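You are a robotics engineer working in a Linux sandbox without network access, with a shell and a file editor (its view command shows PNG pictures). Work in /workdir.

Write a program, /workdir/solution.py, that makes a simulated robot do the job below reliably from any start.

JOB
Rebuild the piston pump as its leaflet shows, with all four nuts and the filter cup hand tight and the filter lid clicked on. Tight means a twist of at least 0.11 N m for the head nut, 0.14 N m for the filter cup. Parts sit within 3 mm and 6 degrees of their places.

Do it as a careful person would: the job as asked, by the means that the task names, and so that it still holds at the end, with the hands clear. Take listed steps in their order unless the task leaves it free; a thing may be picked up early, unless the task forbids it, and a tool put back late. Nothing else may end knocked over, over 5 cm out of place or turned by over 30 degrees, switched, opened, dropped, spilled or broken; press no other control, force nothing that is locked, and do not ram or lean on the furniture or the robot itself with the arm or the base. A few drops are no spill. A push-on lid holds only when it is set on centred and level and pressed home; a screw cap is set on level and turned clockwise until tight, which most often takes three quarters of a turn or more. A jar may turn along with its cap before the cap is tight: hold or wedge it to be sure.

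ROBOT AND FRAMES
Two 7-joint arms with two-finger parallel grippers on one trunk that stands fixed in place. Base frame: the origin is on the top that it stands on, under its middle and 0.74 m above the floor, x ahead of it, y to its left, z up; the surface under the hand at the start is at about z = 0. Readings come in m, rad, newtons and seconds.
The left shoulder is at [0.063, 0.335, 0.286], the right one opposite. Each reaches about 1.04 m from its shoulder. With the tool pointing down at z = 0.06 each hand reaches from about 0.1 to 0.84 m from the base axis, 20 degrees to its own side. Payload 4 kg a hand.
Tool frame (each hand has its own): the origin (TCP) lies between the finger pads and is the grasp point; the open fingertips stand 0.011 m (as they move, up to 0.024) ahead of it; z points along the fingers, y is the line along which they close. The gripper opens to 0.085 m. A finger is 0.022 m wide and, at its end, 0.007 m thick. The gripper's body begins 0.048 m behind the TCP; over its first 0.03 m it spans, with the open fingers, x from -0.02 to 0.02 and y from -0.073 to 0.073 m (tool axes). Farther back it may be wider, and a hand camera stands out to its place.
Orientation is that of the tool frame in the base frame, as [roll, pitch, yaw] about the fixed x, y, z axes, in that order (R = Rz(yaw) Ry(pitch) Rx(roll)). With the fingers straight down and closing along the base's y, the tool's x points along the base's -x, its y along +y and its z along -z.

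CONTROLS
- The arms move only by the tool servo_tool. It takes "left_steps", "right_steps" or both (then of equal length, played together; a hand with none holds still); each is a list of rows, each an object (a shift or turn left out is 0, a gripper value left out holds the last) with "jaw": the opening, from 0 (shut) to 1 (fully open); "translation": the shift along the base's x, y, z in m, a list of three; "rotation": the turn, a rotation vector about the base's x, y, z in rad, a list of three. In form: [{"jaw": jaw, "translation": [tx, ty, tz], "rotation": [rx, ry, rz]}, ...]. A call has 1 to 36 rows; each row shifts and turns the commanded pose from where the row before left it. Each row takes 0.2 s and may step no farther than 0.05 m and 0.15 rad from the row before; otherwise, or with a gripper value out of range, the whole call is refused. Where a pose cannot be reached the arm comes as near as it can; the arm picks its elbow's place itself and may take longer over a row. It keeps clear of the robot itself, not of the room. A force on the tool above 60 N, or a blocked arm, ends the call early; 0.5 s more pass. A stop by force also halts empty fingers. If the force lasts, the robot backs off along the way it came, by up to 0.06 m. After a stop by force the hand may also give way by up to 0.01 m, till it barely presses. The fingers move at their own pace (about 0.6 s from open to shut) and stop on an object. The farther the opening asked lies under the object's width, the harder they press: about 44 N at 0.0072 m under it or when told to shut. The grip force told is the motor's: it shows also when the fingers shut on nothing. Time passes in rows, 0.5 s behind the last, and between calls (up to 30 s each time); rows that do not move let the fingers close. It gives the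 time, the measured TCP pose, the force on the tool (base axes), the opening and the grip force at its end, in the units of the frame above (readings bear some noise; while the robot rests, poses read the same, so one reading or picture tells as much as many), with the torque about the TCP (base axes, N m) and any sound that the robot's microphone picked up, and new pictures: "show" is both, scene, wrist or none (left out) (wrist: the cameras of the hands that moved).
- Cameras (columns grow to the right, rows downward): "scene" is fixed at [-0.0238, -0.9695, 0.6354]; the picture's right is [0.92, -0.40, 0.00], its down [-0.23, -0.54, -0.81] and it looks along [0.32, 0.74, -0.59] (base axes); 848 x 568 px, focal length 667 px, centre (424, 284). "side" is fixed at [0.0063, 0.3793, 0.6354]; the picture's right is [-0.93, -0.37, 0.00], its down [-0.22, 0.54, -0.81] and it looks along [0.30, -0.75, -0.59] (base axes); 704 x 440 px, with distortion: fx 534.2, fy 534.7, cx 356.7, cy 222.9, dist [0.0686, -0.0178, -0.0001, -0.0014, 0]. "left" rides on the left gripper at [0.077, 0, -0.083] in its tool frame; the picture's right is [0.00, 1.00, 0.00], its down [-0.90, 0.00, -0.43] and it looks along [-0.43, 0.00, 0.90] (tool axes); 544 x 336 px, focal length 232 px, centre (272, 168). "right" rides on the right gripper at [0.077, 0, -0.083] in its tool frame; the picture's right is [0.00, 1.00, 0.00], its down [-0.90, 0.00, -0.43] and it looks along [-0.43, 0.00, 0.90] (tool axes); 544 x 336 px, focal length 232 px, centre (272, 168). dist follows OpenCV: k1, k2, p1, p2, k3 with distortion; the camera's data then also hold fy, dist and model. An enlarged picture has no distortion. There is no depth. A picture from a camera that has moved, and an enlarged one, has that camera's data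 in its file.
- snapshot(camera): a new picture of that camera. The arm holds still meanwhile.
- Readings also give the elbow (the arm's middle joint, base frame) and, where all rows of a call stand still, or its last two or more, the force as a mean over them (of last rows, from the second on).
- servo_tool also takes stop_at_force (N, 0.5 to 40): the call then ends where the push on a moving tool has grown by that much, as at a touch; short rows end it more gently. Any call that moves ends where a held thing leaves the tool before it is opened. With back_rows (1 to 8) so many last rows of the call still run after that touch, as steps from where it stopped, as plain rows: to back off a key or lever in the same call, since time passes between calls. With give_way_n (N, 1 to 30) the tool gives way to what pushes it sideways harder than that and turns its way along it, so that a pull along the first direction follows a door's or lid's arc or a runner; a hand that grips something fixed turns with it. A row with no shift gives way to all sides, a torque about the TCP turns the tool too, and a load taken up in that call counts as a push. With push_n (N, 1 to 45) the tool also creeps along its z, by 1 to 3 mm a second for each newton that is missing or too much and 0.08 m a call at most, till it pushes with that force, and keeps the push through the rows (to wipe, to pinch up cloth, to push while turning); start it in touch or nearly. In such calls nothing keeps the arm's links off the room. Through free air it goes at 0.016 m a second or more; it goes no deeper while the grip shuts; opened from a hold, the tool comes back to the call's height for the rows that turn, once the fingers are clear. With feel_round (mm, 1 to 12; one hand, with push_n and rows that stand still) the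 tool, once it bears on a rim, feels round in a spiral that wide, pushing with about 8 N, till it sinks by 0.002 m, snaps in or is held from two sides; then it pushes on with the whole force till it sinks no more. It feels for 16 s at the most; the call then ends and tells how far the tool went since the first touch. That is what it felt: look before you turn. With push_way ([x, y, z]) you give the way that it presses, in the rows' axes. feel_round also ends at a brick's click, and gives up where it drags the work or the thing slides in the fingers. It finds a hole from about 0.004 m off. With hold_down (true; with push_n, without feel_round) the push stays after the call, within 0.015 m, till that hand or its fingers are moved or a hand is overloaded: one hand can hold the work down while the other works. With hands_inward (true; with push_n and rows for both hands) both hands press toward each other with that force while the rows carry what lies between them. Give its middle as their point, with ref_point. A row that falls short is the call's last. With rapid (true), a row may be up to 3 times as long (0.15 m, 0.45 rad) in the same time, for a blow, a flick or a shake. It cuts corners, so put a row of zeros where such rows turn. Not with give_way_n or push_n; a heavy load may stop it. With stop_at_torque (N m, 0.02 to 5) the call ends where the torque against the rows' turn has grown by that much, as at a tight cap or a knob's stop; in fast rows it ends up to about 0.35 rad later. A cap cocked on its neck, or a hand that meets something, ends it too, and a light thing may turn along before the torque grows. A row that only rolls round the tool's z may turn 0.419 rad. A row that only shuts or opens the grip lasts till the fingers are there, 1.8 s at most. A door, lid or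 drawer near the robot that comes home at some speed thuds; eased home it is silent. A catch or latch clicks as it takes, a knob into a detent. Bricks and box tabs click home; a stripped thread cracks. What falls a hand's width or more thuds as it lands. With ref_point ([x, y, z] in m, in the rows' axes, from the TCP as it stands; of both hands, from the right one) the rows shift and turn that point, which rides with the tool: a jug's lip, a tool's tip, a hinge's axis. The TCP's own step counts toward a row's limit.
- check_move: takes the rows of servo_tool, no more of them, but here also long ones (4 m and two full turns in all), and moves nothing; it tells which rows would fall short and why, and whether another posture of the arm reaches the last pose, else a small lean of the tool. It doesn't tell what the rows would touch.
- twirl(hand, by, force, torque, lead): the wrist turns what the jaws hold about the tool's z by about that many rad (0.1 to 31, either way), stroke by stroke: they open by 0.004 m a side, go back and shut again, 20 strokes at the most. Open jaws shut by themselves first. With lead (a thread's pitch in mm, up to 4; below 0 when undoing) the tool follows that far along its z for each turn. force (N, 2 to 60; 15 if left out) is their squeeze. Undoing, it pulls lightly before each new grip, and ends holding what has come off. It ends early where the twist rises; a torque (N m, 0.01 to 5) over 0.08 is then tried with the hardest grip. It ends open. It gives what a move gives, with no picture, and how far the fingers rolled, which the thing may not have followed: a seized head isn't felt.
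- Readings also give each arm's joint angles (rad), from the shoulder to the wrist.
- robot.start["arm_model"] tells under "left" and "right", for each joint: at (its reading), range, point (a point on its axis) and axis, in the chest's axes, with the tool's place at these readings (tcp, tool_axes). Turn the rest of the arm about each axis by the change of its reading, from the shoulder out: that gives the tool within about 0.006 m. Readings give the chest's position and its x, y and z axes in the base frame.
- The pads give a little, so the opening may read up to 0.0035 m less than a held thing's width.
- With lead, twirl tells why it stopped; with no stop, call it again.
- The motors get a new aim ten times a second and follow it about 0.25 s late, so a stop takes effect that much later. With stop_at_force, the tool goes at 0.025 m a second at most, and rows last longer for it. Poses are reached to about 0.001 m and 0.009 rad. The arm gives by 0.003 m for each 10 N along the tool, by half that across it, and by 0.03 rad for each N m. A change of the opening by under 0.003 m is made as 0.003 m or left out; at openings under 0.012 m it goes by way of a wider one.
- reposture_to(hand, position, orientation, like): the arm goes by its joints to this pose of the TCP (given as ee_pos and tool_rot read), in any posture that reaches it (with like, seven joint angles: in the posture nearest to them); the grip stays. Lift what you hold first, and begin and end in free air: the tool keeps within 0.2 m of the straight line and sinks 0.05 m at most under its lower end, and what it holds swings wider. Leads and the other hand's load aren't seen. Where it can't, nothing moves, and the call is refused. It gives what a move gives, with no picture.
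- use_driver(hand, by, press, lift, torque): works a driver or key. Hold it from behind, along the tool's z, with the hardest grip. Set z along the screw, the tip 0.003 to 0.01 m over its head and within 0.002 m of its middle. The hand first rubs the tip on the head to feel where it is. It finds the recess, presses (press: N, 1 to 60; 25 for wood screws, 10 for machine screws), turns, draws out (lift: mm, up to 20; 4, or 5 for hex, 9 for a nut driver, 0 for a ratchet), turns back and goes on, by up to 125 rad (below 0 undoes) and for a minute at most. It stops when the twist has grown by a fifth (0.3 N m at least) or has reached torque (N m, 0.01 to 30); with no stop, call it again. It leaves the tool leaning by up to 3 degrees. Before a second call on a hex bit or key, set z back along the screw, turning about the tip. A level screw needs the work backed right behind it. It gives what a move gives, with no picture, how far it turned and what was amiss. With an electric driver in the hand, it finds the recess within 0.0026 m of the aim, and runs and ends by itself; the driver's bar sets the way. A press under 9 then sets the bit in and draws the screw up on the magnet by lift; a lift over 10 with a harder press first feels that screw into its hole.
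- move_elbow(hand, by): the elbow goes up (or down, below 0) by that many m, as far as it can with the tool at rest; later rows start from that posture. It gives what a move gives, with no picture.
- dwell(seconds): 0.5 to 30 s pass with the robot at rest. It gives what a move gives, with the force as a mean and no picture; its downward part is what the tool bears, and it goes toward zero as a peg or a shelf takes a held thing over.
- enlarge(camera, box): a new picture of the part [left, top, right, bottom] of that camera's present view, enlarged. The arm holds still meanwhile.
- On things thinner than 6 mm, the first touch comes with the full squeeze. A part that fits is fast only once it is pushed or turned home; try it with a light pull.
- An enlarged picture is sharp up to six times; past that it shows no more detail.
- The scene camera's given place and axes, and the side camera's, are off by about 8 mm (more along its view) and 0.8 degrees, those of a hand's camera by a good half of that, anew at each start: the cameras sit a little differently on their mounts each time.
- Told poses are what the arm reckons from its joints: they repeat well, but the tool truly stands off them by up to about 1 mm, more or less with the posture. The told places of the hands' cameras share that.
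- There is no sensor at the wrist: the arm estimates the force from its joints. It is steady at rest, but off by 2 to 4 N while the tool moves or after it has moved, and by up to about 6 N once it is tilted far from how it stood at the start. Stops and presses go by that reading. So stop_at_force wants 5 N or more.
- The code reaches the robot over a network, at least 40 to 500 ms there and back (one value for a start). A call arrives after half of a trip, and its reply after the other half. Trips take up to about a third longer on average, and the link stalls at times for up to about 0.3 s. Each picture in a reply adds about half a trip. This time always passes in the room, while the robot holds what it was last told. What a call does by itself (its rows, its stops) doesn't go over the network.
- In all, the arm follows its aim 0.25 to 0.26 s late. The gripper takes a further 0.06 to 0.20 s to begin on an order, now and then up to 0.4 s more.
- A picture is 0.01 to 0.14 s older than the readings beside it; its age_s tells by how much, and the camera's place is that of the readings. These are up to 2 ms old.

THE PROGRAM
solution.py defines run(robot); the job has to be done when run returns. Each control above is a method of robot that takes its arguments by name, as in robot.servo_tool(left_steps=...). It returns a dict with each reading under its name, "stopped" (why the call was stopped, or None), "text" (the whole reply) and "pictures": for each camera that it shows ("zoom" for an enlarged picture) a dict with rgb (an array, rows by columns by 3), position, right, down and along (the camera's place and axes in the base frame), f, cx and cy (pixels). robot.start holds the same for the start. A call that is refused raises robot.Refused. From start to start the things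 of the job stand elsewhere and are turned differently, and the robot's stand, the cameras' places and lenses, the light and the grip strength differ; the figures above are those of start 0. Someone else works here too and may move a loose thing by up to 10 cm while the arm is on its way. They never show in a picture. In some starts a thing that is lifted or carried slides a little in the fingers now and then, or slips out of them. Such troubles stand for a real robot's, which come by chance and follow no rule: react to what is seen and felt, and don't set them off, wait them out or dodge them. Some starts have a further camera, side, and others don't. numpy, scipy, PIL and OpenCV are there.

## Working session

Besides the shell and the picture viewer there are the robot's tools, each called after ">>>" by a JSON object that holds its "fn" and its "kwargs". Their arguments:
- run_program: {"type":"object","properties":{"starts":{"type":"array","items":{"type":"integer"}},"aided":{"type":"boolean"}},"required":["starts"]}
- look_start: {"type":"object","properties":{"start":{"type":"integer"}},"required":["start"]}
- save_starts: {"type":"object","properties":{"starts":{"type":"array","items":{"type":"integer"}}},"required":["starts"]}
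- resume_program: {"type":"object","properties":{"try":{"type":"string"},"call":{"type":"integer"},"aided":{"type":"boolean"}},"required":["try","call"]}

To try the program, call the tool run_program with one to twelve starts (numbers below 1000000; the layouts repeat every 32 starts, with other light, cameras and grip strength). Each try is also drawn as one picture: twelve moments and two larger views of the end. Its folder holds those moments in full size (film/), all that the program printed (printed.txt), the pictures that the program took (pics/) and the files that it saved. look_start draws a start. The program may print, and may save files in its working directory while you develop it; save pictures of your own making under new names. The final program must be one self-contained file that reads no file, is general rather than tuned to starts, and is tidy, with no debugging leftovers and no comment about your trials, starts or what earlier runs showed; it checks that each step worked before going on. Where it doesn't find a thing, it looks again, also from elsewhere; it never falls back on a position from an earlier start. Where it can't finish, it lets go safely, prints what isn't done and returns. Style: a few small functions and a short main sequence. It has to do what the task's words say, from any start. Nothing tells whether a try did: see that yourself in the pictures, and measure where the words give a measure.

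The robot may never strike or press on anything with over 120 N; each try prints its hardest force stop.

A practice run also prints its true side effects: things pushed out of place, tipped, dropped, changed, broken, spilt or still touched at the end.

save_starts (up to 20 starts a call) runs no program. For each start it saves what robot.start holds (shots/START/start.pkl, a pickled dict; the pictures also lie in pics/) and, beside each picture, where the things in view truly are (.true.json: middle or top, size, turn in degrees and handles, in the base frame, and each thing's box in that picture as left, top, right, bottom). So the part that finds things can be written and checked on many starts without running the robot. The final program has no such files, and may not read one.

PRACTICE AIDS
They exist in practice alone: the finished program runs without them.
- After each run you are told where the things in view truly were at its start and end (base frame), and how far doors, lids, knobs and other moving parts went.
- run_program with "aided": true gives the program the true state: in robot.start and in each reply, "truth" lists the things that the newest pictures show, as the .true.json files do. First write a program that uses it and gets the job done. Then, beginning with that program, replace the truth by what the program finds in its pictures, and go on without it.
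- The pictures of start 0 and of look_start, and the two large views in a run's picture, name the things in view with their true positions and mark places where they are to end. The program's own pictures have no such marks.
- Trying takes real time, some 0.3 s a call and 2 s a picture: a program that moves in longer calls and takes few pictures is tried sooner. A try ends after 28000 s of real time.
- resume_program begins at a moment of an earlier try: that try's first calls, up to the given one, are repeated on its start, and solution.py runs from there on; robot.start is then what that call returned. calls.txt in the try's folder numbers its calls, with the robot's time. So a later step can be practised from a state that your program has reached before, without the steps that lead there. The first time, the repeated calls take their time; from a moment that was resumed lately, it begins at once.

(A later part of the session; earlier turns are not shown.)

```bash
cd /workdir; ls; wc -l src/*; cat src/a_geom.py src/b_parts.py
```

```text
build.py
dev
hov.py
lay.py
lg.sh
pics
runs
shots
solution.py
src
src_bak_025
st.sh
start0
summ.py
vv.py
  117 src/a_geom.py
  118 src/b_parts.py
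  158 src/c_fit.py
   82 src/d_find.py
  159 src/e_arm.py
  536 src/f_job.py
 1170 total
"""Rebuilds the piston pump with the right arm and its hand camera.

Lengths are in mm, angles in rad and poses are 4 x 4 matrices in the base frame.
"""
import contextlib
import functools
import itertools
from dataclasses import dataclass, replace

import cv2
import numpy as np
from scipy import ndimage
from scipy.spatial.transform import Rotation

# ---------------------------------------------------------------- geometry

UP = np.array([0.0, 0.0, 1.0])
inv, norm = np.linalg.inv, np.linalg.norm


def pose(at=(0, 0, 0), turn=(0, 0, 0)):
    matrix = np.eye(4)
    matrix[:3, :3], matrix[:3, 3] = cv2.Rodrigues(np.array(turn, float))[0], at
    return matrix


def apply(matrix, points):
    return np.asarray(points) @ matrix[:3, :3].T + matrix[:3, 3]


def moved(matrix, shift=(0, 0, 0), turn=(0, 0, 0)):
    """The pose turned about its own origin and shifted, both in base axes."""
    return pose(matrix[:3, 3] + shift, turn) @ pose(-matrix[:3, 3]) @ matrix


def turn_between(a, b):
    return Rotation.from_matrix(b[:3, :3] @ a[:3, :3].T).as_rotvec()


def wrap(angle):
    return (angle + np.pi) % (2 * np.pi) - np.pi


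def heading(angle):
    return np.array([np.cos(angle), np.sin(angle), 0.0])


def bearing(vector):
    return np.arctan2(vector[1], vector[0])


def disc(width, x=0, y=0, sides=32):
    angles = np.arange(sides) * 2 * np.pi / sides
    return np.c_[x + width / 2 * np.cos(angles), y + width / 2 * np.sin(angles)]


def slab(length, width, cut=0, x=0, y=0):
    """A rectangle with its corners cut."""
    a, b = length / 2, width / 2
    half = [(a, b - cut), (a - cut, b), (cut - a, b), (-a, b - cut)] if cut else [(a, b), (-a, b)]
    return np.r_[half, -np.array(half)] + (x, y)


class Shape:
    """Convex upright prisms (outline, bottom, top), and outlines (outline, height, facing) on their faces."""

    def __init__(self, solids, marks=()):
        self.solids, self.marks = list(solids), list(marks)
        self.corners = [np.array([(*p, z) for p in outline for z in ends]) for outline, *ends in solids]
        self.top = max(top for _, _, top in solids)
        bulks = [np.ptp(corners, axis=0).prod() for corners in self.corners]
        self.middle = np.average([corners.mean(0) for corners in self.corners], 0, bulks)
        self.radius = norm(np.vstack(self.corners) - self.middle, axis=1).max()
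        self.planes, rows = [], []

        def edge(a, b, face, other, limb=False):
            count = max(1, round(norm(b - a) / (0.35 + self.radius / 22)))
            for t in (np.arange(count) + 0.5) / count:
                rows.append(np.r_[a + t * (b - a), (b - a) / norm(b - a), face, other, limb])

        for outline, bottom, top in solids:
            flat = np.c_[outline, np.zeros(len(outline))]
            ahead = np.roll(flat, -1, 0)
            sides = np.cross(ahead - flat, UP) / norm(ahead - flat, axis=1)[:, None]
            self.planes.append((np.r_[sides, [UP, -UP]], np.r_[(sides * flat).sum(1), top, -bottom]))
            for a, b, side, before in zip(flat, ahead, sides, np.roll(sides, 1, 0)):
                edge(a + top * UP, b + top * UP, UP, side)
                edge(a + bottom * UP, b + bottom * UP, -UP, side)
                edge(a + bottom * UP, a + top * UP, side, before, len(outline) > 8)
        for outline, height, facing in marks:
            flat = np.c_[outline, np.full(len(outline), height)]
            for a, b in zip(flat, np.roll(flat, -1, 0)):
                edge(a, b, facing * UP, facing * UP)
        self.edges = np.array(rows)

    def hides(self, points, eye):
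        """Which points lie behind the shape, seen from the eye (all in the shape's frame)."""
        hidden = np.zeros(len(points), bool)
        for normals, offsets in self.planes:
            start, rate = points @ normals.T - offsets + 0.1, (eye - points) @ normals.T + 1e-9
            enter = np.where(rate < 0, -start / rate, 0).max(1)
            hidden |= np.maximum(enter, 0) < np.where(rate > 0, -start / rate, 1).min(1)
        return hidden

    def distance(self, points):
        """About how far the nearest of the points is from the shape (below 0 inside it)."""
        return min((points @ normals.T - offsets).max(1).min() for normals, offsets in self.planes)

    def visible_edges(self, eye):
        """Points on the edges that the eye sees, and the edges' directions there."""
        points, along, face, other, limb = np.split(self.edges, [3, 6, 9, 12], axis=1)
        front, other_front = ((eye - points) * face).sum(1) > 0, ((eye - points) * other).sum(1) > 0
        seen = np.where(limb[:, 0] > 0, front != other_front, front | other_front)
        seen[seen] = ~self.hides(points[seen], eye)
        return points[seen], along[seen]


# ---------------------------------------------------------------- the things on the bench

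# Sets of weights on a pixel's log colour, taken relative to the bench's. Each gives about 1 for that paint.
GREY, RED, BRASS = [(-2.6, 0, 2.6)], [(1, -2, 1)], [(-3, 6, -3)]
COPPER, BROWN = [(3.5, -2.3, -1.2), (1.5, 4.5, -6)], [(10, -20, 10), (20, -20, 0)]
UPRIGHT, LYING, UPSIDE_DOWN = ANY_SIDE = 0, np.pi / 2, np.pi


@dataclass(eq=False)
class Kind:
    name: str
    shape: Shape
    paint: list
    period: float = 0     # the turn about its axis after which it looks the same; 0 for round ones
    tips: float = 0       # how high on it the fingertips end
    tilts: tuple = (UPRIGHT,)

    def resting(self, at, yaw, tilt=UPRIGHT):
        """The pose in which it lies with its middle over this point of a level surface."""
        turned = pose(turn=yaw * UP) @ pose(turn=(tilt, 0, 0))
        offset = np.r_[apply(turned, self.shape.middle)[:2], apply(turned, np.vstack(self.shape.corners))[:, 2].min()]
        return pose(at - offset) @ turned


@dataclass(eq=False)
class Thing:
    kind: Kind
    where: np.ndarray
    score: float = 1.0

    @property
    def middle(self):
        return apply(self.where, self.kind.shape.middle)

    @property
    def corners(self):
        return apply(self.where, np.vstack(self.kind.shape.corners))

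    @property
    def yaw(self):
        return bearing(self.where[:, 0])

    @property
    def foot(self):
        return self.corners[:, 2].min()

    @property
    def tilt(self):
        return round(np.arccos(np.clip(self.where[2, 2], -1, 1)) / LYING) * LYING

    def width(self, tool):
        """How wide its main body is between the fingers of a hand in this pose."""
        return np.ptp(apply(self.where, self.kind.shape.corners[0]) @ tool[:3, 1])

    def distance(self, points):
        return self.kind.shape.distance(apply(inv(self.where), points))

    def covers(self, other):
        """Whether the two stand in one place."""
        return self.distance([(*other.middle[:2], z) for z in (5, 15, other.middle[2])]) < 3

    def add(self, part):
        """Takes a part that now sits on this thing into its shape."""
        on = inv(self.where) @ part.where
        own, new = self.kind.shape, part.kind.shape
        solids = [(outline @ on[:2, :2].T + on[:2, 3], low + on[2, 3], top + on[2, 3]) for outline, low, top in new.solids]
        marks = [(outline @ on[:2, :2].T + on[:2, 3], height + on[2, 3], facing) for outline, height, facing in new.marks]
        self.kind = replace(self.kind, shape=Shape(own.solids + solids, own.marks + marks))


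STUDS = [(30, 19), (-30, -19), (30, -19), (-30, 19)]
POCKETS = [(11.5, 0), (-11.5, 0)]
DECK = slab(78, 56, 4)


def stud_holes(*heights):
    return [(disc(7.1, *stud, 16), z, 1 if z else -1) for stud in STUDS for z in heights]


CRANKCASE = Kind("crankcase", Shape(
    [(slab(132, 108, 8), 0, 12), (slab(96, 76, 10), 12, 50)] + [(disc(5.7, *stud, 10), 50, 133.3) for stud in STUDS],
    [(disc(30), 50, 1)]), RED, np.pi)
CYLINDER = Kind("finned cylinder", Shape(
    [(DECK, 0, 44)], stud_holes(0, 44) + [(disc(39), 44, 1), (disc(39), 0, -1)]), GREY, np.pi, 24)
PISTON = Kind("piston", Shape(
    [(disc(37.7), 39.9, 65.7), (disc(37.7), 56.4, 57.6), (disc(37.7), 60.4, 61.6), (disc(9.8, sides=12), 0, 38)],
    [(disc(35.8), 38, -1)]), GREY, 0, 50, (UPRIGHT, LYING))
CROWN = Shape([(disc(36.9), 65.6, 65.8)])       # all that shows of the piston in its bore
PLATE = Kind("valve plate", Shape(
    [(DECK, 0, 8)], stud_holes(0, 8) + [(disc(16.2, *at, 20), 8, 1) for at in POCKETS]), BRASS, np.pi, 1.5)
VALVE = Kind("disc valve", Shape(
    [(disc(15), 0.9, 14.2), (disc(12.6), 0, 0.9), (disc(6.1, sides=12), 15, 16.6)], [(disc(13.2), 15, 1)]),
    COPPER, 0, 6, ANY_SIDE)
HEAD = Kind("cylinder head", Shape(
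    [(DECK, 0, 20), (disc(20, sides=16), 20, 26), (disc(11.5, sides=12), 26, 34.5)],
    stud_holes(0, 20)), GREY, np.pi, 4)
NUT = Kind("head nut", Shape(
    [(disc(14.8, sides=6), 1.7, 16), (disc(15, sides=18), 0.2, 1.7)],
    [(disc(6.6, sides=16), 16, 1), (disc(6.6, sides=16), 0.2, -1)]), GREY, np.pi / 3, 6, ANY_SIDE)
CUP = Kind("filter cup", Shape(
    [(disc(50), 0, 30)], [(disc(44), 30, 1), (disc(12, sides=16), 0, -1)]), GREY, 0, 12, ANY_SIDE)
FILTER = Kind("pleated filter", Shape(
    [(disc(42), 23.9, 25.7), (disc(42), 0.3, 2.1), (disc(40.2), 2.1, 23.9)],
    [(disc(22.9), 25.7, 1), (disc(22.9), 0.3, -1)]), COPPER, 0, 17, (UPRIGHT, LYING))
LID = Kind("filter lid", Shape(
    [(disc(57), 0, 14.5)], [(disc(22), 18, 1), (disc(51), 0, -1)]), GREY, 0, 3)
PARTS = [CYLINDER, PISTON, PLATE, VALVE, VALVE, HEAD, NUT, NUT, NUT, NUT, CUP, FILTER, LID]

NUT_BLOCK = Kind("nut block", Shape([(slab(150, 104), 0, 11)]), BROWN, np.pi)
PISTON_BLOCK = Kind("piston block", Shape([(slab(60, 60), 0, 31)], [(disc(14, sides=16), 31, 1)]), BROWN, np.pi / 2)
LEAFLET = Kind("leaflet", Shape(
    [(slab(24, 420, x=12), 0, 16)] + [(slab(193 - x, 420, x=(193 + x) / 2), 0, 1.37 * (x + 12)) for x in range(12, 190, 24)]),
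    GREY, 2 * np.pi)
PULLEY = Kind("pulley", Shape([(slab(56, 14, y=y), 3, 59) for y in (63, -63)]), GREY)      # on either side
POLE = Thing(Kind("camera pole", Shape(
    [(disc(104), 0, 95), (slab(150, 64), 60, 115), (slab(100, 56, x=-30), 115, 280)]), GREY), np.eye(4))
```

```bash
cd /workdir; cat src/c_fit.py src/d_find.py
```

```text
# ---------------------------------------------------------------- pictures and model fitting

def sample(image, pixels):
    pixels = np.atleast_3d(pixels.astype(np.float32)).reshape(len(pixels), -1, 2)
    return cv2.remap(image, pixels, None, cv2.INTER_LINEAR, borderMode=cv2.BORDER_REPLICATE)


def contrast(change, level):
    """Relative change of colour. Hue counts most, since grain and shadows hardly alter it."""
    change = change / (level + 20)
    bright = change.mean(-1, keepdims=True)
    return np.sqrt(bright[..., 0] ** 2 + 4 * ((change - bright) ** 2).sum(-1))


class View:
    """A picture of the hand camera, with the camera's pose and the things that may hide others in it."""

    def __init__(self, picture, mount):
        self.rgb = picture["rgb"].astype(np.float32)
        self.focal, self.centre = picture["f"], np.array([picture["cx"], picture["cy"]]) - 0.5
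        self.told = pose(np.array(picture["position"]) * 1000)
        self.told[:3, :3] = Rotation.from_matrix(np.c_[picture["right"], picture["down"], picture["along"]]).as_matrix()
        self.camera, self.screens, self.ridge_maps = self.told @ mount, [], {}

    def project(self, points):
        local = apply(inv(self.camera), points)
        return self.focal * local[..., :2] / np.maximum(local[..., 2:], 1) + self.centre

    def lift(self, pixel, height):
        """The point at this height that the pixel shows."""
        ray = self.camera[:3, :3] @ np.r_[(np.array(pixel) - self.centre) / self.focal, 1]
        return self.camera[:3, 3] + ray * (height - self.camera[2, 3]) / ray[2]

    def scale(self, point):
        """Pixels per mm at a point."""
        return self.focal / max(apply(inv(self.camera), point)[2], 1)

    def shows(self, points, margin=3):
        pixels = self.project(points)
        inside = ((pixels > margin) & (pixels < np.array(self.rgb.shape[1::-1]) - margin)).all(-1)
        for screen in self.screens:
            own = inv(screen.where)
            inside[inside] = ~screen.kind.shape.hides(apply(own, points[inside]), apply(own, self.camera[:3, 3]))
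        return inside

    def edges(self, shape, where):
        """The shape's visible edge points, their pixels and the edges' normals in the picture."""
        points, along = shape.visible_edges(apply(inv(where), self.camera[:3, 3]))
        points, along = apply(where, points), along @ where[:3, :3].T
        pixels = self.project(points)
        step = self.project(points + along) - pixels
        length = norm(step, axis=1)
        keep = self.shows(points) & (length > 0.25 * self.scale(where[:3, 3]))
        return points[keep], pixels[keep], step[keep, ::-1] * (1, -1) / length[keep, None]

    def ridges(self, blur):
        """Edge strength (0 to 1) across each of eight directions."""
        if blur not in self.ridge_maps:
            soft = cv2.GaussianBlur(self.rgb, None, blur)
            dy, dx = np.gradient(soft * 2.5 * blur, axis=(0, 1))
            strong = np.array([contrast(dx * c + dy * s, soft) for c, s, _ in
                               (heading(k * np.pi / 8).astype(np.float32) for k in range(8))])
            strong = np.maximum(strong - 0.7 * np.roll(strong, 4, 0), 0)
            self.ridge_maps[blur] = strong / (strong + 0.2)
        return self.ridge_maps[blur]

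    def match(self, pixels, normals, reach):
        """How far along each normal the picture's edge lies, and how clear it is (0 to 1)."""
        steps = np.arange(-int(reach) - 3, int(reach) + 4)
        line = pixels[:, None] + steps[:, None] * normals[:, None]
        aside = normals[:, None, ::-1] * (1, -1)
        colours = sum(sample(self.rgb, line + k * aside) for k in (-1, 0, 1)) / 3
        colours = ndimage.gaussian_filter1d(colours, 0.8, axis=1)
        strength = contrast(1.5 * (colours[:, 2:] - colours[:, :-2]), colours.mean(1, keepdims=True))
        left, mid, right = strength[:, :-2], strength[:, 1:-1], strength[:, 2:]
        shift = steps[2:-2] + 0.5 * (right - left) / np.maximum(2 * mid - left - right, 1e-6)
        clear = np.where((mid >= left) & (mid > right), mid ** 2 / (mid ** 2 + 0.15 ** 2), 0)
        best = np.arange(len(pixels)), (clear / (1 + (shift / reach) ** 2)).argmax(1)
        return np.clip(shift[best], -reach - 2, reach + 2), clear[best]


def search(view, shape, guesses, reach):
    """Slides each guessed pose level by up to reach; gives the one whose edges lie best on the picture's."""
    best = 0, guesses[0]
    for where in guesses:
        middle = apply(where, shape.middle)
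        span = reach * view.scale(middle)
        stride = 1 if span < 14 else 2 if span < 50 else 3
        _, pixels, normals = view.edges(shape, where)
        if len(pixels) < 12:
            continue
        thin = slice(None, None, 1 + len(pixels) // 160)
        ways = np.round(np.arctan2(normals[thin, 1], normals[thin, 0]) * 8 / np.pi).astype(int) % 8
        steps = np.arange(-int(span / stride) - 1, int(span / stride) + 2) * stride
        maps = view.ridges(0.3 + 0.7 * stride)
        columns, rows = (np.clip(np.round(pixels[thin, k]).astype(int)[:, None] + steps, 0, maps.shape[2 - k] - 1)
                         for k in (0, 1))
        scores = maps[ways[:, None, None], rows[:, :, None], columns[:, None, :]].mean(0)
        row, column = np.unravel_index(scores.argmax(), scores.shape)
        if scores.max() > best[0]:
            pixel = view.project(middle) + (steps[column], steps[row])
            best = scores.max(), moved(where, view.lift(pixel, middle[2]) - middle)
    return best[1]


def edge_equations(view, shape, where, reach):
    """Weighted rows that tie a small shift and turn of the shape to the edges found, and how well these agree."""
    points, pixels, normals = view.edges(shape, where)
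    if len(points) < 12:
        return np.zeros((0, 3)), np.zeros((0, 3)), np.zeros(0), 0.0
    shift, clear = view.match(pixels, normals, reach)
    local = apply(inv(view.camera), points)
    slope = np.c_[normals, -(normals * local[:, :2]).sum(1) / local[:, 2]] * view.focal / local[:, 2:]
    weight = np.sqrt(clear / (1 + (shift / (0.4 * reach)) ** 2))
    agreement = np.mean(clear * np.exp(-(shift / max(1.2, 0.25 * view.scale(where[:3, 3]))) ** 2))
    return points, slope @ view.camera[:3, :3].T * weight[:, None], shift * weight, agreement


FLAT, LEVEL, FREE = (1, 1, 0, 0, 0, 1), (1, 1, 1, 0, 0, 1), (1, 1, 1, 1, 1, 1)


def refine(views, shape, where, freedom=LEVEL, reaches=(6, 4, 3, 2, 2), held=None):
    """Fits the pose (its free shifts and turns, in base axes) to the edges. Gives it and their agreement.

    A held thing is tied to the pose in which it was gripped: firmly sideways, and loosely where it can slide or turn.
    """
    for reach in reaches:
        middle, stiffness, off = apply(where, shape.middle), np.full(6, 0.5), np.zeros(6)
        if held is not None:
            off = np.r_[middle - apply(held, shape.middle), turn_between(held, where) * shape.radius]
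            stiffness = 200 / (1 + (off * (0, 0, 1, 1, 1, 1) / 1.5) ** 2)
        points, slopes, shifts, agreements = zip(*(edge_equations(view, shape, where, reach) for view in views))
        points, slopes, shifts = np.vstack(points), np.vstack(slopes), np.concatenate(shifts)
        rows = np.c_[slopes, np.cross(points - middle, slopes) / shape.radius] * freedom
        step = np.linalg.solve(rows.T @ rows + np.diag(stiffness), rows.T @ shifts - stiffness * off)
        where = pose(middle + step[:3], step[3:] / shape.radius) @ pose(-middle) @ where
    return where, np.mean(agreements)


def fit_mount(views, shape, where):
    """Fits how the camera sits on the hand together with the pose of a shape that stands on the bench."""
    mount, stiffness = np.eye(4), np.repeat([0.5, 0.5, 0.5, 8], 3)
    for reach in (16, 12, 9, 6, 5, 4, 3, 3, 2, 2, 2):
        rows, shifts, agreements = [], [], []
        for view in views:
            view.camera = view.told @ mount
            points, slopes, shift, agreement = edge_equations(view, shape, where, reach)
            seen, seen_slopes = apply(inv(view.camera), points), slopes @ view.camera[:3, :3]
            rows.append(np.c_[np.c_[slopes, np.cross(points - where[:3, 3], slopes) / 100] * FLAT,
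                              -seen_slopes, -np.cross(seen, seen_slopes) / 100])
            shifts.append(shift), agreements.append(agreement)
        rows, shifts = np.vstack(rows), np.concatenate(shifts)
        off = np.r_[np.zeros(6), mount[:3, 3], 100 * turn_between(np.eye(4), mount)]
        step = np.linalg.solve(rows.T @ rows + np.diag(stiffness), rows.T @ shifts - stiffness * off)
        where, mount = moved(where, step[:3], step[3:6] / 100), mount @ pose(step[6:9], step[9:] / 100)
    return mount, where, np.mean(agreements)


# ---------------------------------------------------------------- finding things

CELL, CORNER, CELLS = 2, np.array([-120, -860]), (420, 620)
LEVELS = (0, 11.5)      # a part stands on the bench or on one of the blocks


def paint_map(views, paint, height):
    """A plan of the bench that tells how much of this paint the views show at this height."""
    bench = np.median(np.log([view.rgb[::8, ::8] + 10 for view in views]), (0, 1, 2))
    plane = np.array([[CELL, 0, CORNER[0]], [0, CELL, CORNER[1]], [0, 0, height], [0, 0, 1]])
    total = 0
    for view in views:
        tint = np.log(cv2.GaussianBlur(view.rgb, None, 0.7) + 10) - bench
        likeness = np.clip((tint @ np.transpose(paint)).min(2), 0, 1)
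        clear = np.ones(likeness.shape, np.float32)
        for corners in (apply(screen.where, solid) for screen in view.screens for solid in screen.kind.shape.corners):
            if apply(inv(view.camera), corners)[:, 2].min() > 5:
                cv2.fillConvexPoly(clear, cv2.convexHull(view.project(corners).astype(np.int32)), 0)
        lens = np.c_[view.focal * np.eye(3, 2), np.r_[view.centre, 1]]
        total += cv2.warpPerspective(np.dstack([likeness * clear, clear]).astype(np.float32),
                                     lens @ inv(view.camera)[:3] @ plane, CELLS,
                                     flags=cv2.INTER_LINEAR | cv2.WARP_INVERSE_MAP)
    return total[..., 0] / np.maximum(total[..., 1], 1)


def spots(views, kind, count, yaws, tilt=UPRIGHT):
    """The places (x, y, yaw, strength) where a patch of the kind's paint has the outline of its main body."""
    outline, _, top = kind.shape.solids[0]
    half = int(norm(outline, axis=1).max() / CELL) + 8
    plan = paint_map(views, kind.paint, 0.7 * np.ptp(outline[:, 1]) if tilt == LYING else top)
    responses = []
    for yaw in yaws:
        corners = apply(pose(turn=yaw * UP), kind.shape.corners[0])[::2, :2] / CELL + half
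        inside = cv2.fillConvexPoly(np.zeros((2 * half + 1,) * 2), (corners * 16).astype(np.int32), 1, shift=4)
        gap = ndimage.distance_transform_edt(1 - inside)
        ring = (gap > 1.5) & (gap < 6)
        responses.append(cv2.filter2D(plan, -1, inside / inside.sum() - ring / ring.sum(), borderType=0))
    best, turn = np.max(responses, 0), np.argmax(responses, 0)
    rows, columns = np.nonzero((best == ndimage.maximum_filter(best, half)) & (best > 0.12))
    found = np.c_[np.c_[columns, rows] * CELL + CORNER, yaws[turn[rows, columns]], best[rows, columns]]
    return found[np.argsort(-found[:, 3])[:count]]


def identify(views, kind, at, yaw, reach, tilts):
    """The thing of this kind near the place that agrees best with the views, on whichever level and side it lies."""
    found = [Thing(kind, kind.resting(np.r_[at[:2], 0], yaw, tilts[0]), 0.0)]
    shares = np.array([view.shows(found[0].corners).mean() for view in views])
    views = [view for view, share in zip(views, shares) if share >= max(0.9 * shares.max(), 0.4)]
    for level, tilt in itertools.product(LEVELS if kind in PARTS else [0], tilts if views else []):
        nearest = max(views, key=lambda view: view.scale(found[0].middle))
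        where, fine = kind.resting(np.r_[at[:2], level], yaw, tilt), np.arange(-4, 5) * 1.5 / kind.shape.radius
        for turns in (np.arange(30) * np.pi / 15, fine) if tilt == LYING else [fine if kind.period else [0]]:
            middle = apply(where, kind.shape.middle)
            where = search(nearest, kind.shape, [pose(middle, turn * UP) @ pose(-middle) @ where for turn in turns], reach)
        where, score = refine(views, kind.shape, where, FLAT)
        found.append(Thing(kind, where, score * (0.96 if tilt else 1)))
    return max(found, key=lambda thing: thing.score)


def find(views, kinds):
    """The things of these kinds that the views may show, the likeliest first. Those listed rule out others in their places."""
    found, kept, sure = [], [], []
    for kind, tilt in [(kind, tilt) for kind in dict.fromkeys(kinds) for tilt in kind.tilts[:2]]:
        yaws = np.arange(0, kind.period, 0.1) if kind.period > 1.1 else np.zeros(1)
        for x, y, yaw, strength in spots(views, kind, 10 + 3 * kinds.count(kind), yaws, tilt):
            found.append(identify(views, kind, (x, y), yaw, 12, [tilt]))
            found[-1].score *= min(1, 0.5 + strength) * (0.87 if tilt else 1)
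    for thing in sorted(found, key=lambda thing: -thing.score):
        alike = [other for other in kept if other.kind is thing.kind]
        if thing.score > 0.25 and not any(other.covers(thing) for other in sure + alike):
            kept.append(thing)
            sure += [thing] if len(alike) < kinds.count(thing.kind) else []
    return kept


def find_leaflet(views, pump):
    """The leaflet stands on a wedge behind the pump and faces the robot; it is found by its lower edge."""
    found = spots(views, LEAFLET, 9, np.arange(-0.3, 0.31, 0.03))
    found = sorted(found[(found[:, 3] > 0.2) & (found[:, 0] > pump[0, 3])], key=lambda spot: norm(spot[:2] - pump[:2, 3]))
    return [Thing(LEAFLET, pose((x, y, 0), yaw * UP)) for x, y, yaw, _ in found[:1]]
```

```bash
cd /workdir; cat src/e_arm.py
```

```text
# ---------------------------------------------------------------- the arm

OPEN, WRIST = 85, 309.5
NEAREST, FARTHEST = 250, 712     # the wrist's reach from the shoulder
CAMERA = pose((76.8, 0, -82.6), (0, -0.445, 0)) @ pose(turn=(0, 0, np.pi / 2))
PICTURE = np.array([544, 336])


class Trouble(Exception):
    """A step did not work."""


def hand_pose(at, yaw, lean=0.0):
    """Fingers down, the camera on the side that yaw points to, and the fingers leant towards that side."""
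    return pose(at, (0, 0, yaw)) @ pose(turn=(np.pi, 0, 0)) @ pose(turn=(0, lean, 0))


def yaw_of(tool):
    return np.arctan2(tool[0, 1], -tool[1, 1])


def lean_of(tool):
    return np.arctan2(tool[2, 0], -tool[2, 2])


def fingertip(width):
    """How far ahead of the TCP the fingertips stand at this opening."""
    return 24 - 13 * (max(width, 0) / OPEN) ** 2.6


def fingers(width):
    """The pads, the fingers' backs and their linkage."""
    tip = fingertip(width)
    pieces = (22.5, 0, 8, tip - 8, tip), (22.5, 0, 15, tip - 38, tip - 8), (40, 6, 31, -78, tip - 38)
    return Shape([(slab(breadth, outer - inner + 0.5, y=side * (width + inner + outer) / 2), low, high)
                  for side in (1, -1) for breadth, inner, outer, low, high in pieces])


@functools.cache
def hand_points(width):
    """Points all over the fingers, the gripper's body, the camera and the wrist, in the tool frame."""
    body = Shape([(slab(40, width + 20), -78, fingertip(width) - 48), (slab(46, 50, x=80), -112, -66), (slab(60, 30, x=50), -150, -112)]
                 + [(disc(96, sides=10), z - 50, z) for z in range(-110, -300, -50)])
    return np.vstack([fingers(width).edges, body.edges])[:, :3]


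class Arm:
    def __init__(self, robot, side):
        self.robot, self.side, self.reading = robot, side, robot.start
        joints = np.array(robot.start["arm_model"][side]["point"]) + robot.start["chest position"]
        self.shoulder = np.r_[joints[0, :2], joints[1, 2]] * 1000
        self.lens = {key: robot.start["pictures"][side][key] for key in ("f", "cx", "cy")}
        self.mount, self.heard = np.eye(4), ""

    def call(self, control, **arguments):
        self.reading = getattr(self.robot, control)(**arguments)
        self.heard += self.reading["text"].partition("heard:")[2].partition("\n")[0]
        return self.reading

    @property
    def tool(self):
        turn = Rotation.from_euler("xyz", self.reading[self.side + "_tool_rot"]).as_rotvec()
        return pose(np.array(self.reading[self.side + "_ee_pos"]) * 1000, turn)

    @property
    def width(self):
        return self.reading[self.side + "_gripper_width"] * 1000

    def holds(self, width, within=3.5):
        return abs(self.width - width) < within and self.reading[self.side + "_grasp_force"] > 6

    def rows(self, path):
        return [{"translation": ((b - a)[:3, 3] / 1000).tolist(), "rotation": turn_between(a, b).tolist()}
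                for a, b in zip([self.tool] + path, path)]

    def play(self, rows, opening=None, **options):
        """Runs the rows. Tells whether they ran to their end."""
        if opening is not None:
            rows[0]["jaw"] = float(np.clip(opening / OPEN, 0, 1))
        return not any(self.call("servo_tool", **{self.side + "_steps": rows[k:k + 36]}, **options)["stopped"]
                       for k in range(0, len(rows), 36))

    def shift(self, by, turn=(0, 0, 0), step=30, swing=0.12, **options):
        count = int(max(norm(by) / step, norm(turn) / swing)) + 1
        return self.play([{"translation": (np.array(by) / 1000 / count).tolist(),
                           "rotation": (np.array(turn) / count).tolist()} for _ in range(count)], **options)

    def glide(self, goal, start=None, **options):
        start = self.tool if start is None else start
        return self.shift((goal - start)[:3, 3], turn_between(start, goal), **options)

    def grip(self, opening):
        self.play([{}, {}], opening)

    def polar(self, tool):
        """The wrist's distance and bearing from the shoulder, the TCP's height, the hand's roll and its lean."""
        out = apply(tool, (0, 0, -WRIST)) - self.shoulder
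        return np.array([norm(out[:2]), bearing(out), tool[2, 3], wrap(yaw_of(tool) - bearing(out)), lean_of(tool)])

    def station(self):
        """The present pose in polar form, with the roll counted as the last joint stands."""
        here, joint = self.polar(self.tool), self.reading[self.side + "_joint angles"][6]
        here[3] = joint + wrap(here[3] - joint)
        return here

    def from_polar(self, radius, way, height, roll, lean):
        tool = hand_pose((0, 0, height), way + roll, lean)
        tool[:2, 3] = (self.shoulder + radius * heading(way) + WRIST * tool[:3, 2])[:2]
        return tool

    def raised(self, station, height):
        """The station at this height or above, drawn in as far as the arm's reach needs."""
        height = max(height, station[2])
        rise = height + WRIST * np.cos(station[4]) - self.shoulder[2]
        return np.r_[min(station[0], np.sqrt(FARTHEST ** 2 - rise ** 2)), station[1], height, station[3:]]

    def arc(self, stations):
        """Poses a row apart through these polar stations. Such a path swings round the arm's own base."""
        path = []
        for a, b in zip(stations, stations[1:]):
            radius, way, height, _, lean = np.abs(b - a)
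            length = np.hypot(np.hypot(radius, way * max(a[0], b[0])), height) + WRIST * (lean + way * max(
                abs(np.sin(a[4])), abs(np.sin(b[4]))))
            count = int(np.ceil(max(length / 46, (abs((b - a)[[1, 3]].sum()) + lean) / 0.14) - 0.02))
            path += [self.from_polar(*(a + (b - a) * (k + 1) / count)) for k in range(count)]
        return path

    def swing(self, *stations, **options):
        return self.play(self.rows(self.arc([self.station(), *map(np.array, stations)])) or [{}], **options)

    def strain(self, tool):
        """How awkward the pose is for the arm; 100 or more where it is out of reach."""
        span = norm(apply(tool, (0, 0, -WRIST)) - self.shoulder)
        _, way, _, roll, lean = self.polar(tool)
        margin = min(span - NEAREST, FARTHEST - span, 100 * (2.85 - abs(roll)), 300 * (2.1 - abs(way)))
        return 100 * (margin < 0) + max(20 - margin, 0) / 4 + abs(roll) / 4 + 30 * abs(lean)

    def reaches(self, station):
        path = self.arc([self.station(), station])
        rows = self.rows(path[::-1 - len(path) // 30][::-1]) or [{}]
        return "would fall short" not in self.robot.check_move(**{self.side + "_steps": rows})["text"]

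    def picture(self, box):
        """Enlarges this box of the hand camera's view, at most six times."""
        half = np.clip((np.array(box[2:]) - box[:2]) / 2, PICTURE / 12, PICTURE / 2)
        middle = np.clip((np.array(box[2:]) + box[:2]) / 2, half, PICTURE - half)
        reply = self.robot.enlarge(camera=self.side, box=np.r_[middle - half, middle + half].round().astype(int).tolist())
        view = View(reply["pictures"]["zoom"], self.mount)
        view.tool = view.told @ inv(CAMERA)
        view.screens.append(Thing(Kind("fingers", fingers(self.width), GREY), view.tool))
        return view

    def close_up(self, points, margin):
        points = apply(inv(self.tool @ CAMERA @ self.mount), points)
        scale = self.lens["f"] / np.maximum(points[:, 2:], 20)
        pixels = points[:, :2] * scale + (self.lens["cx"], self.lens["cy"])
        return self.picture(np.r_[(pixels - margin * scale).min(0), (pixels + margin * scale).max(0)])
```

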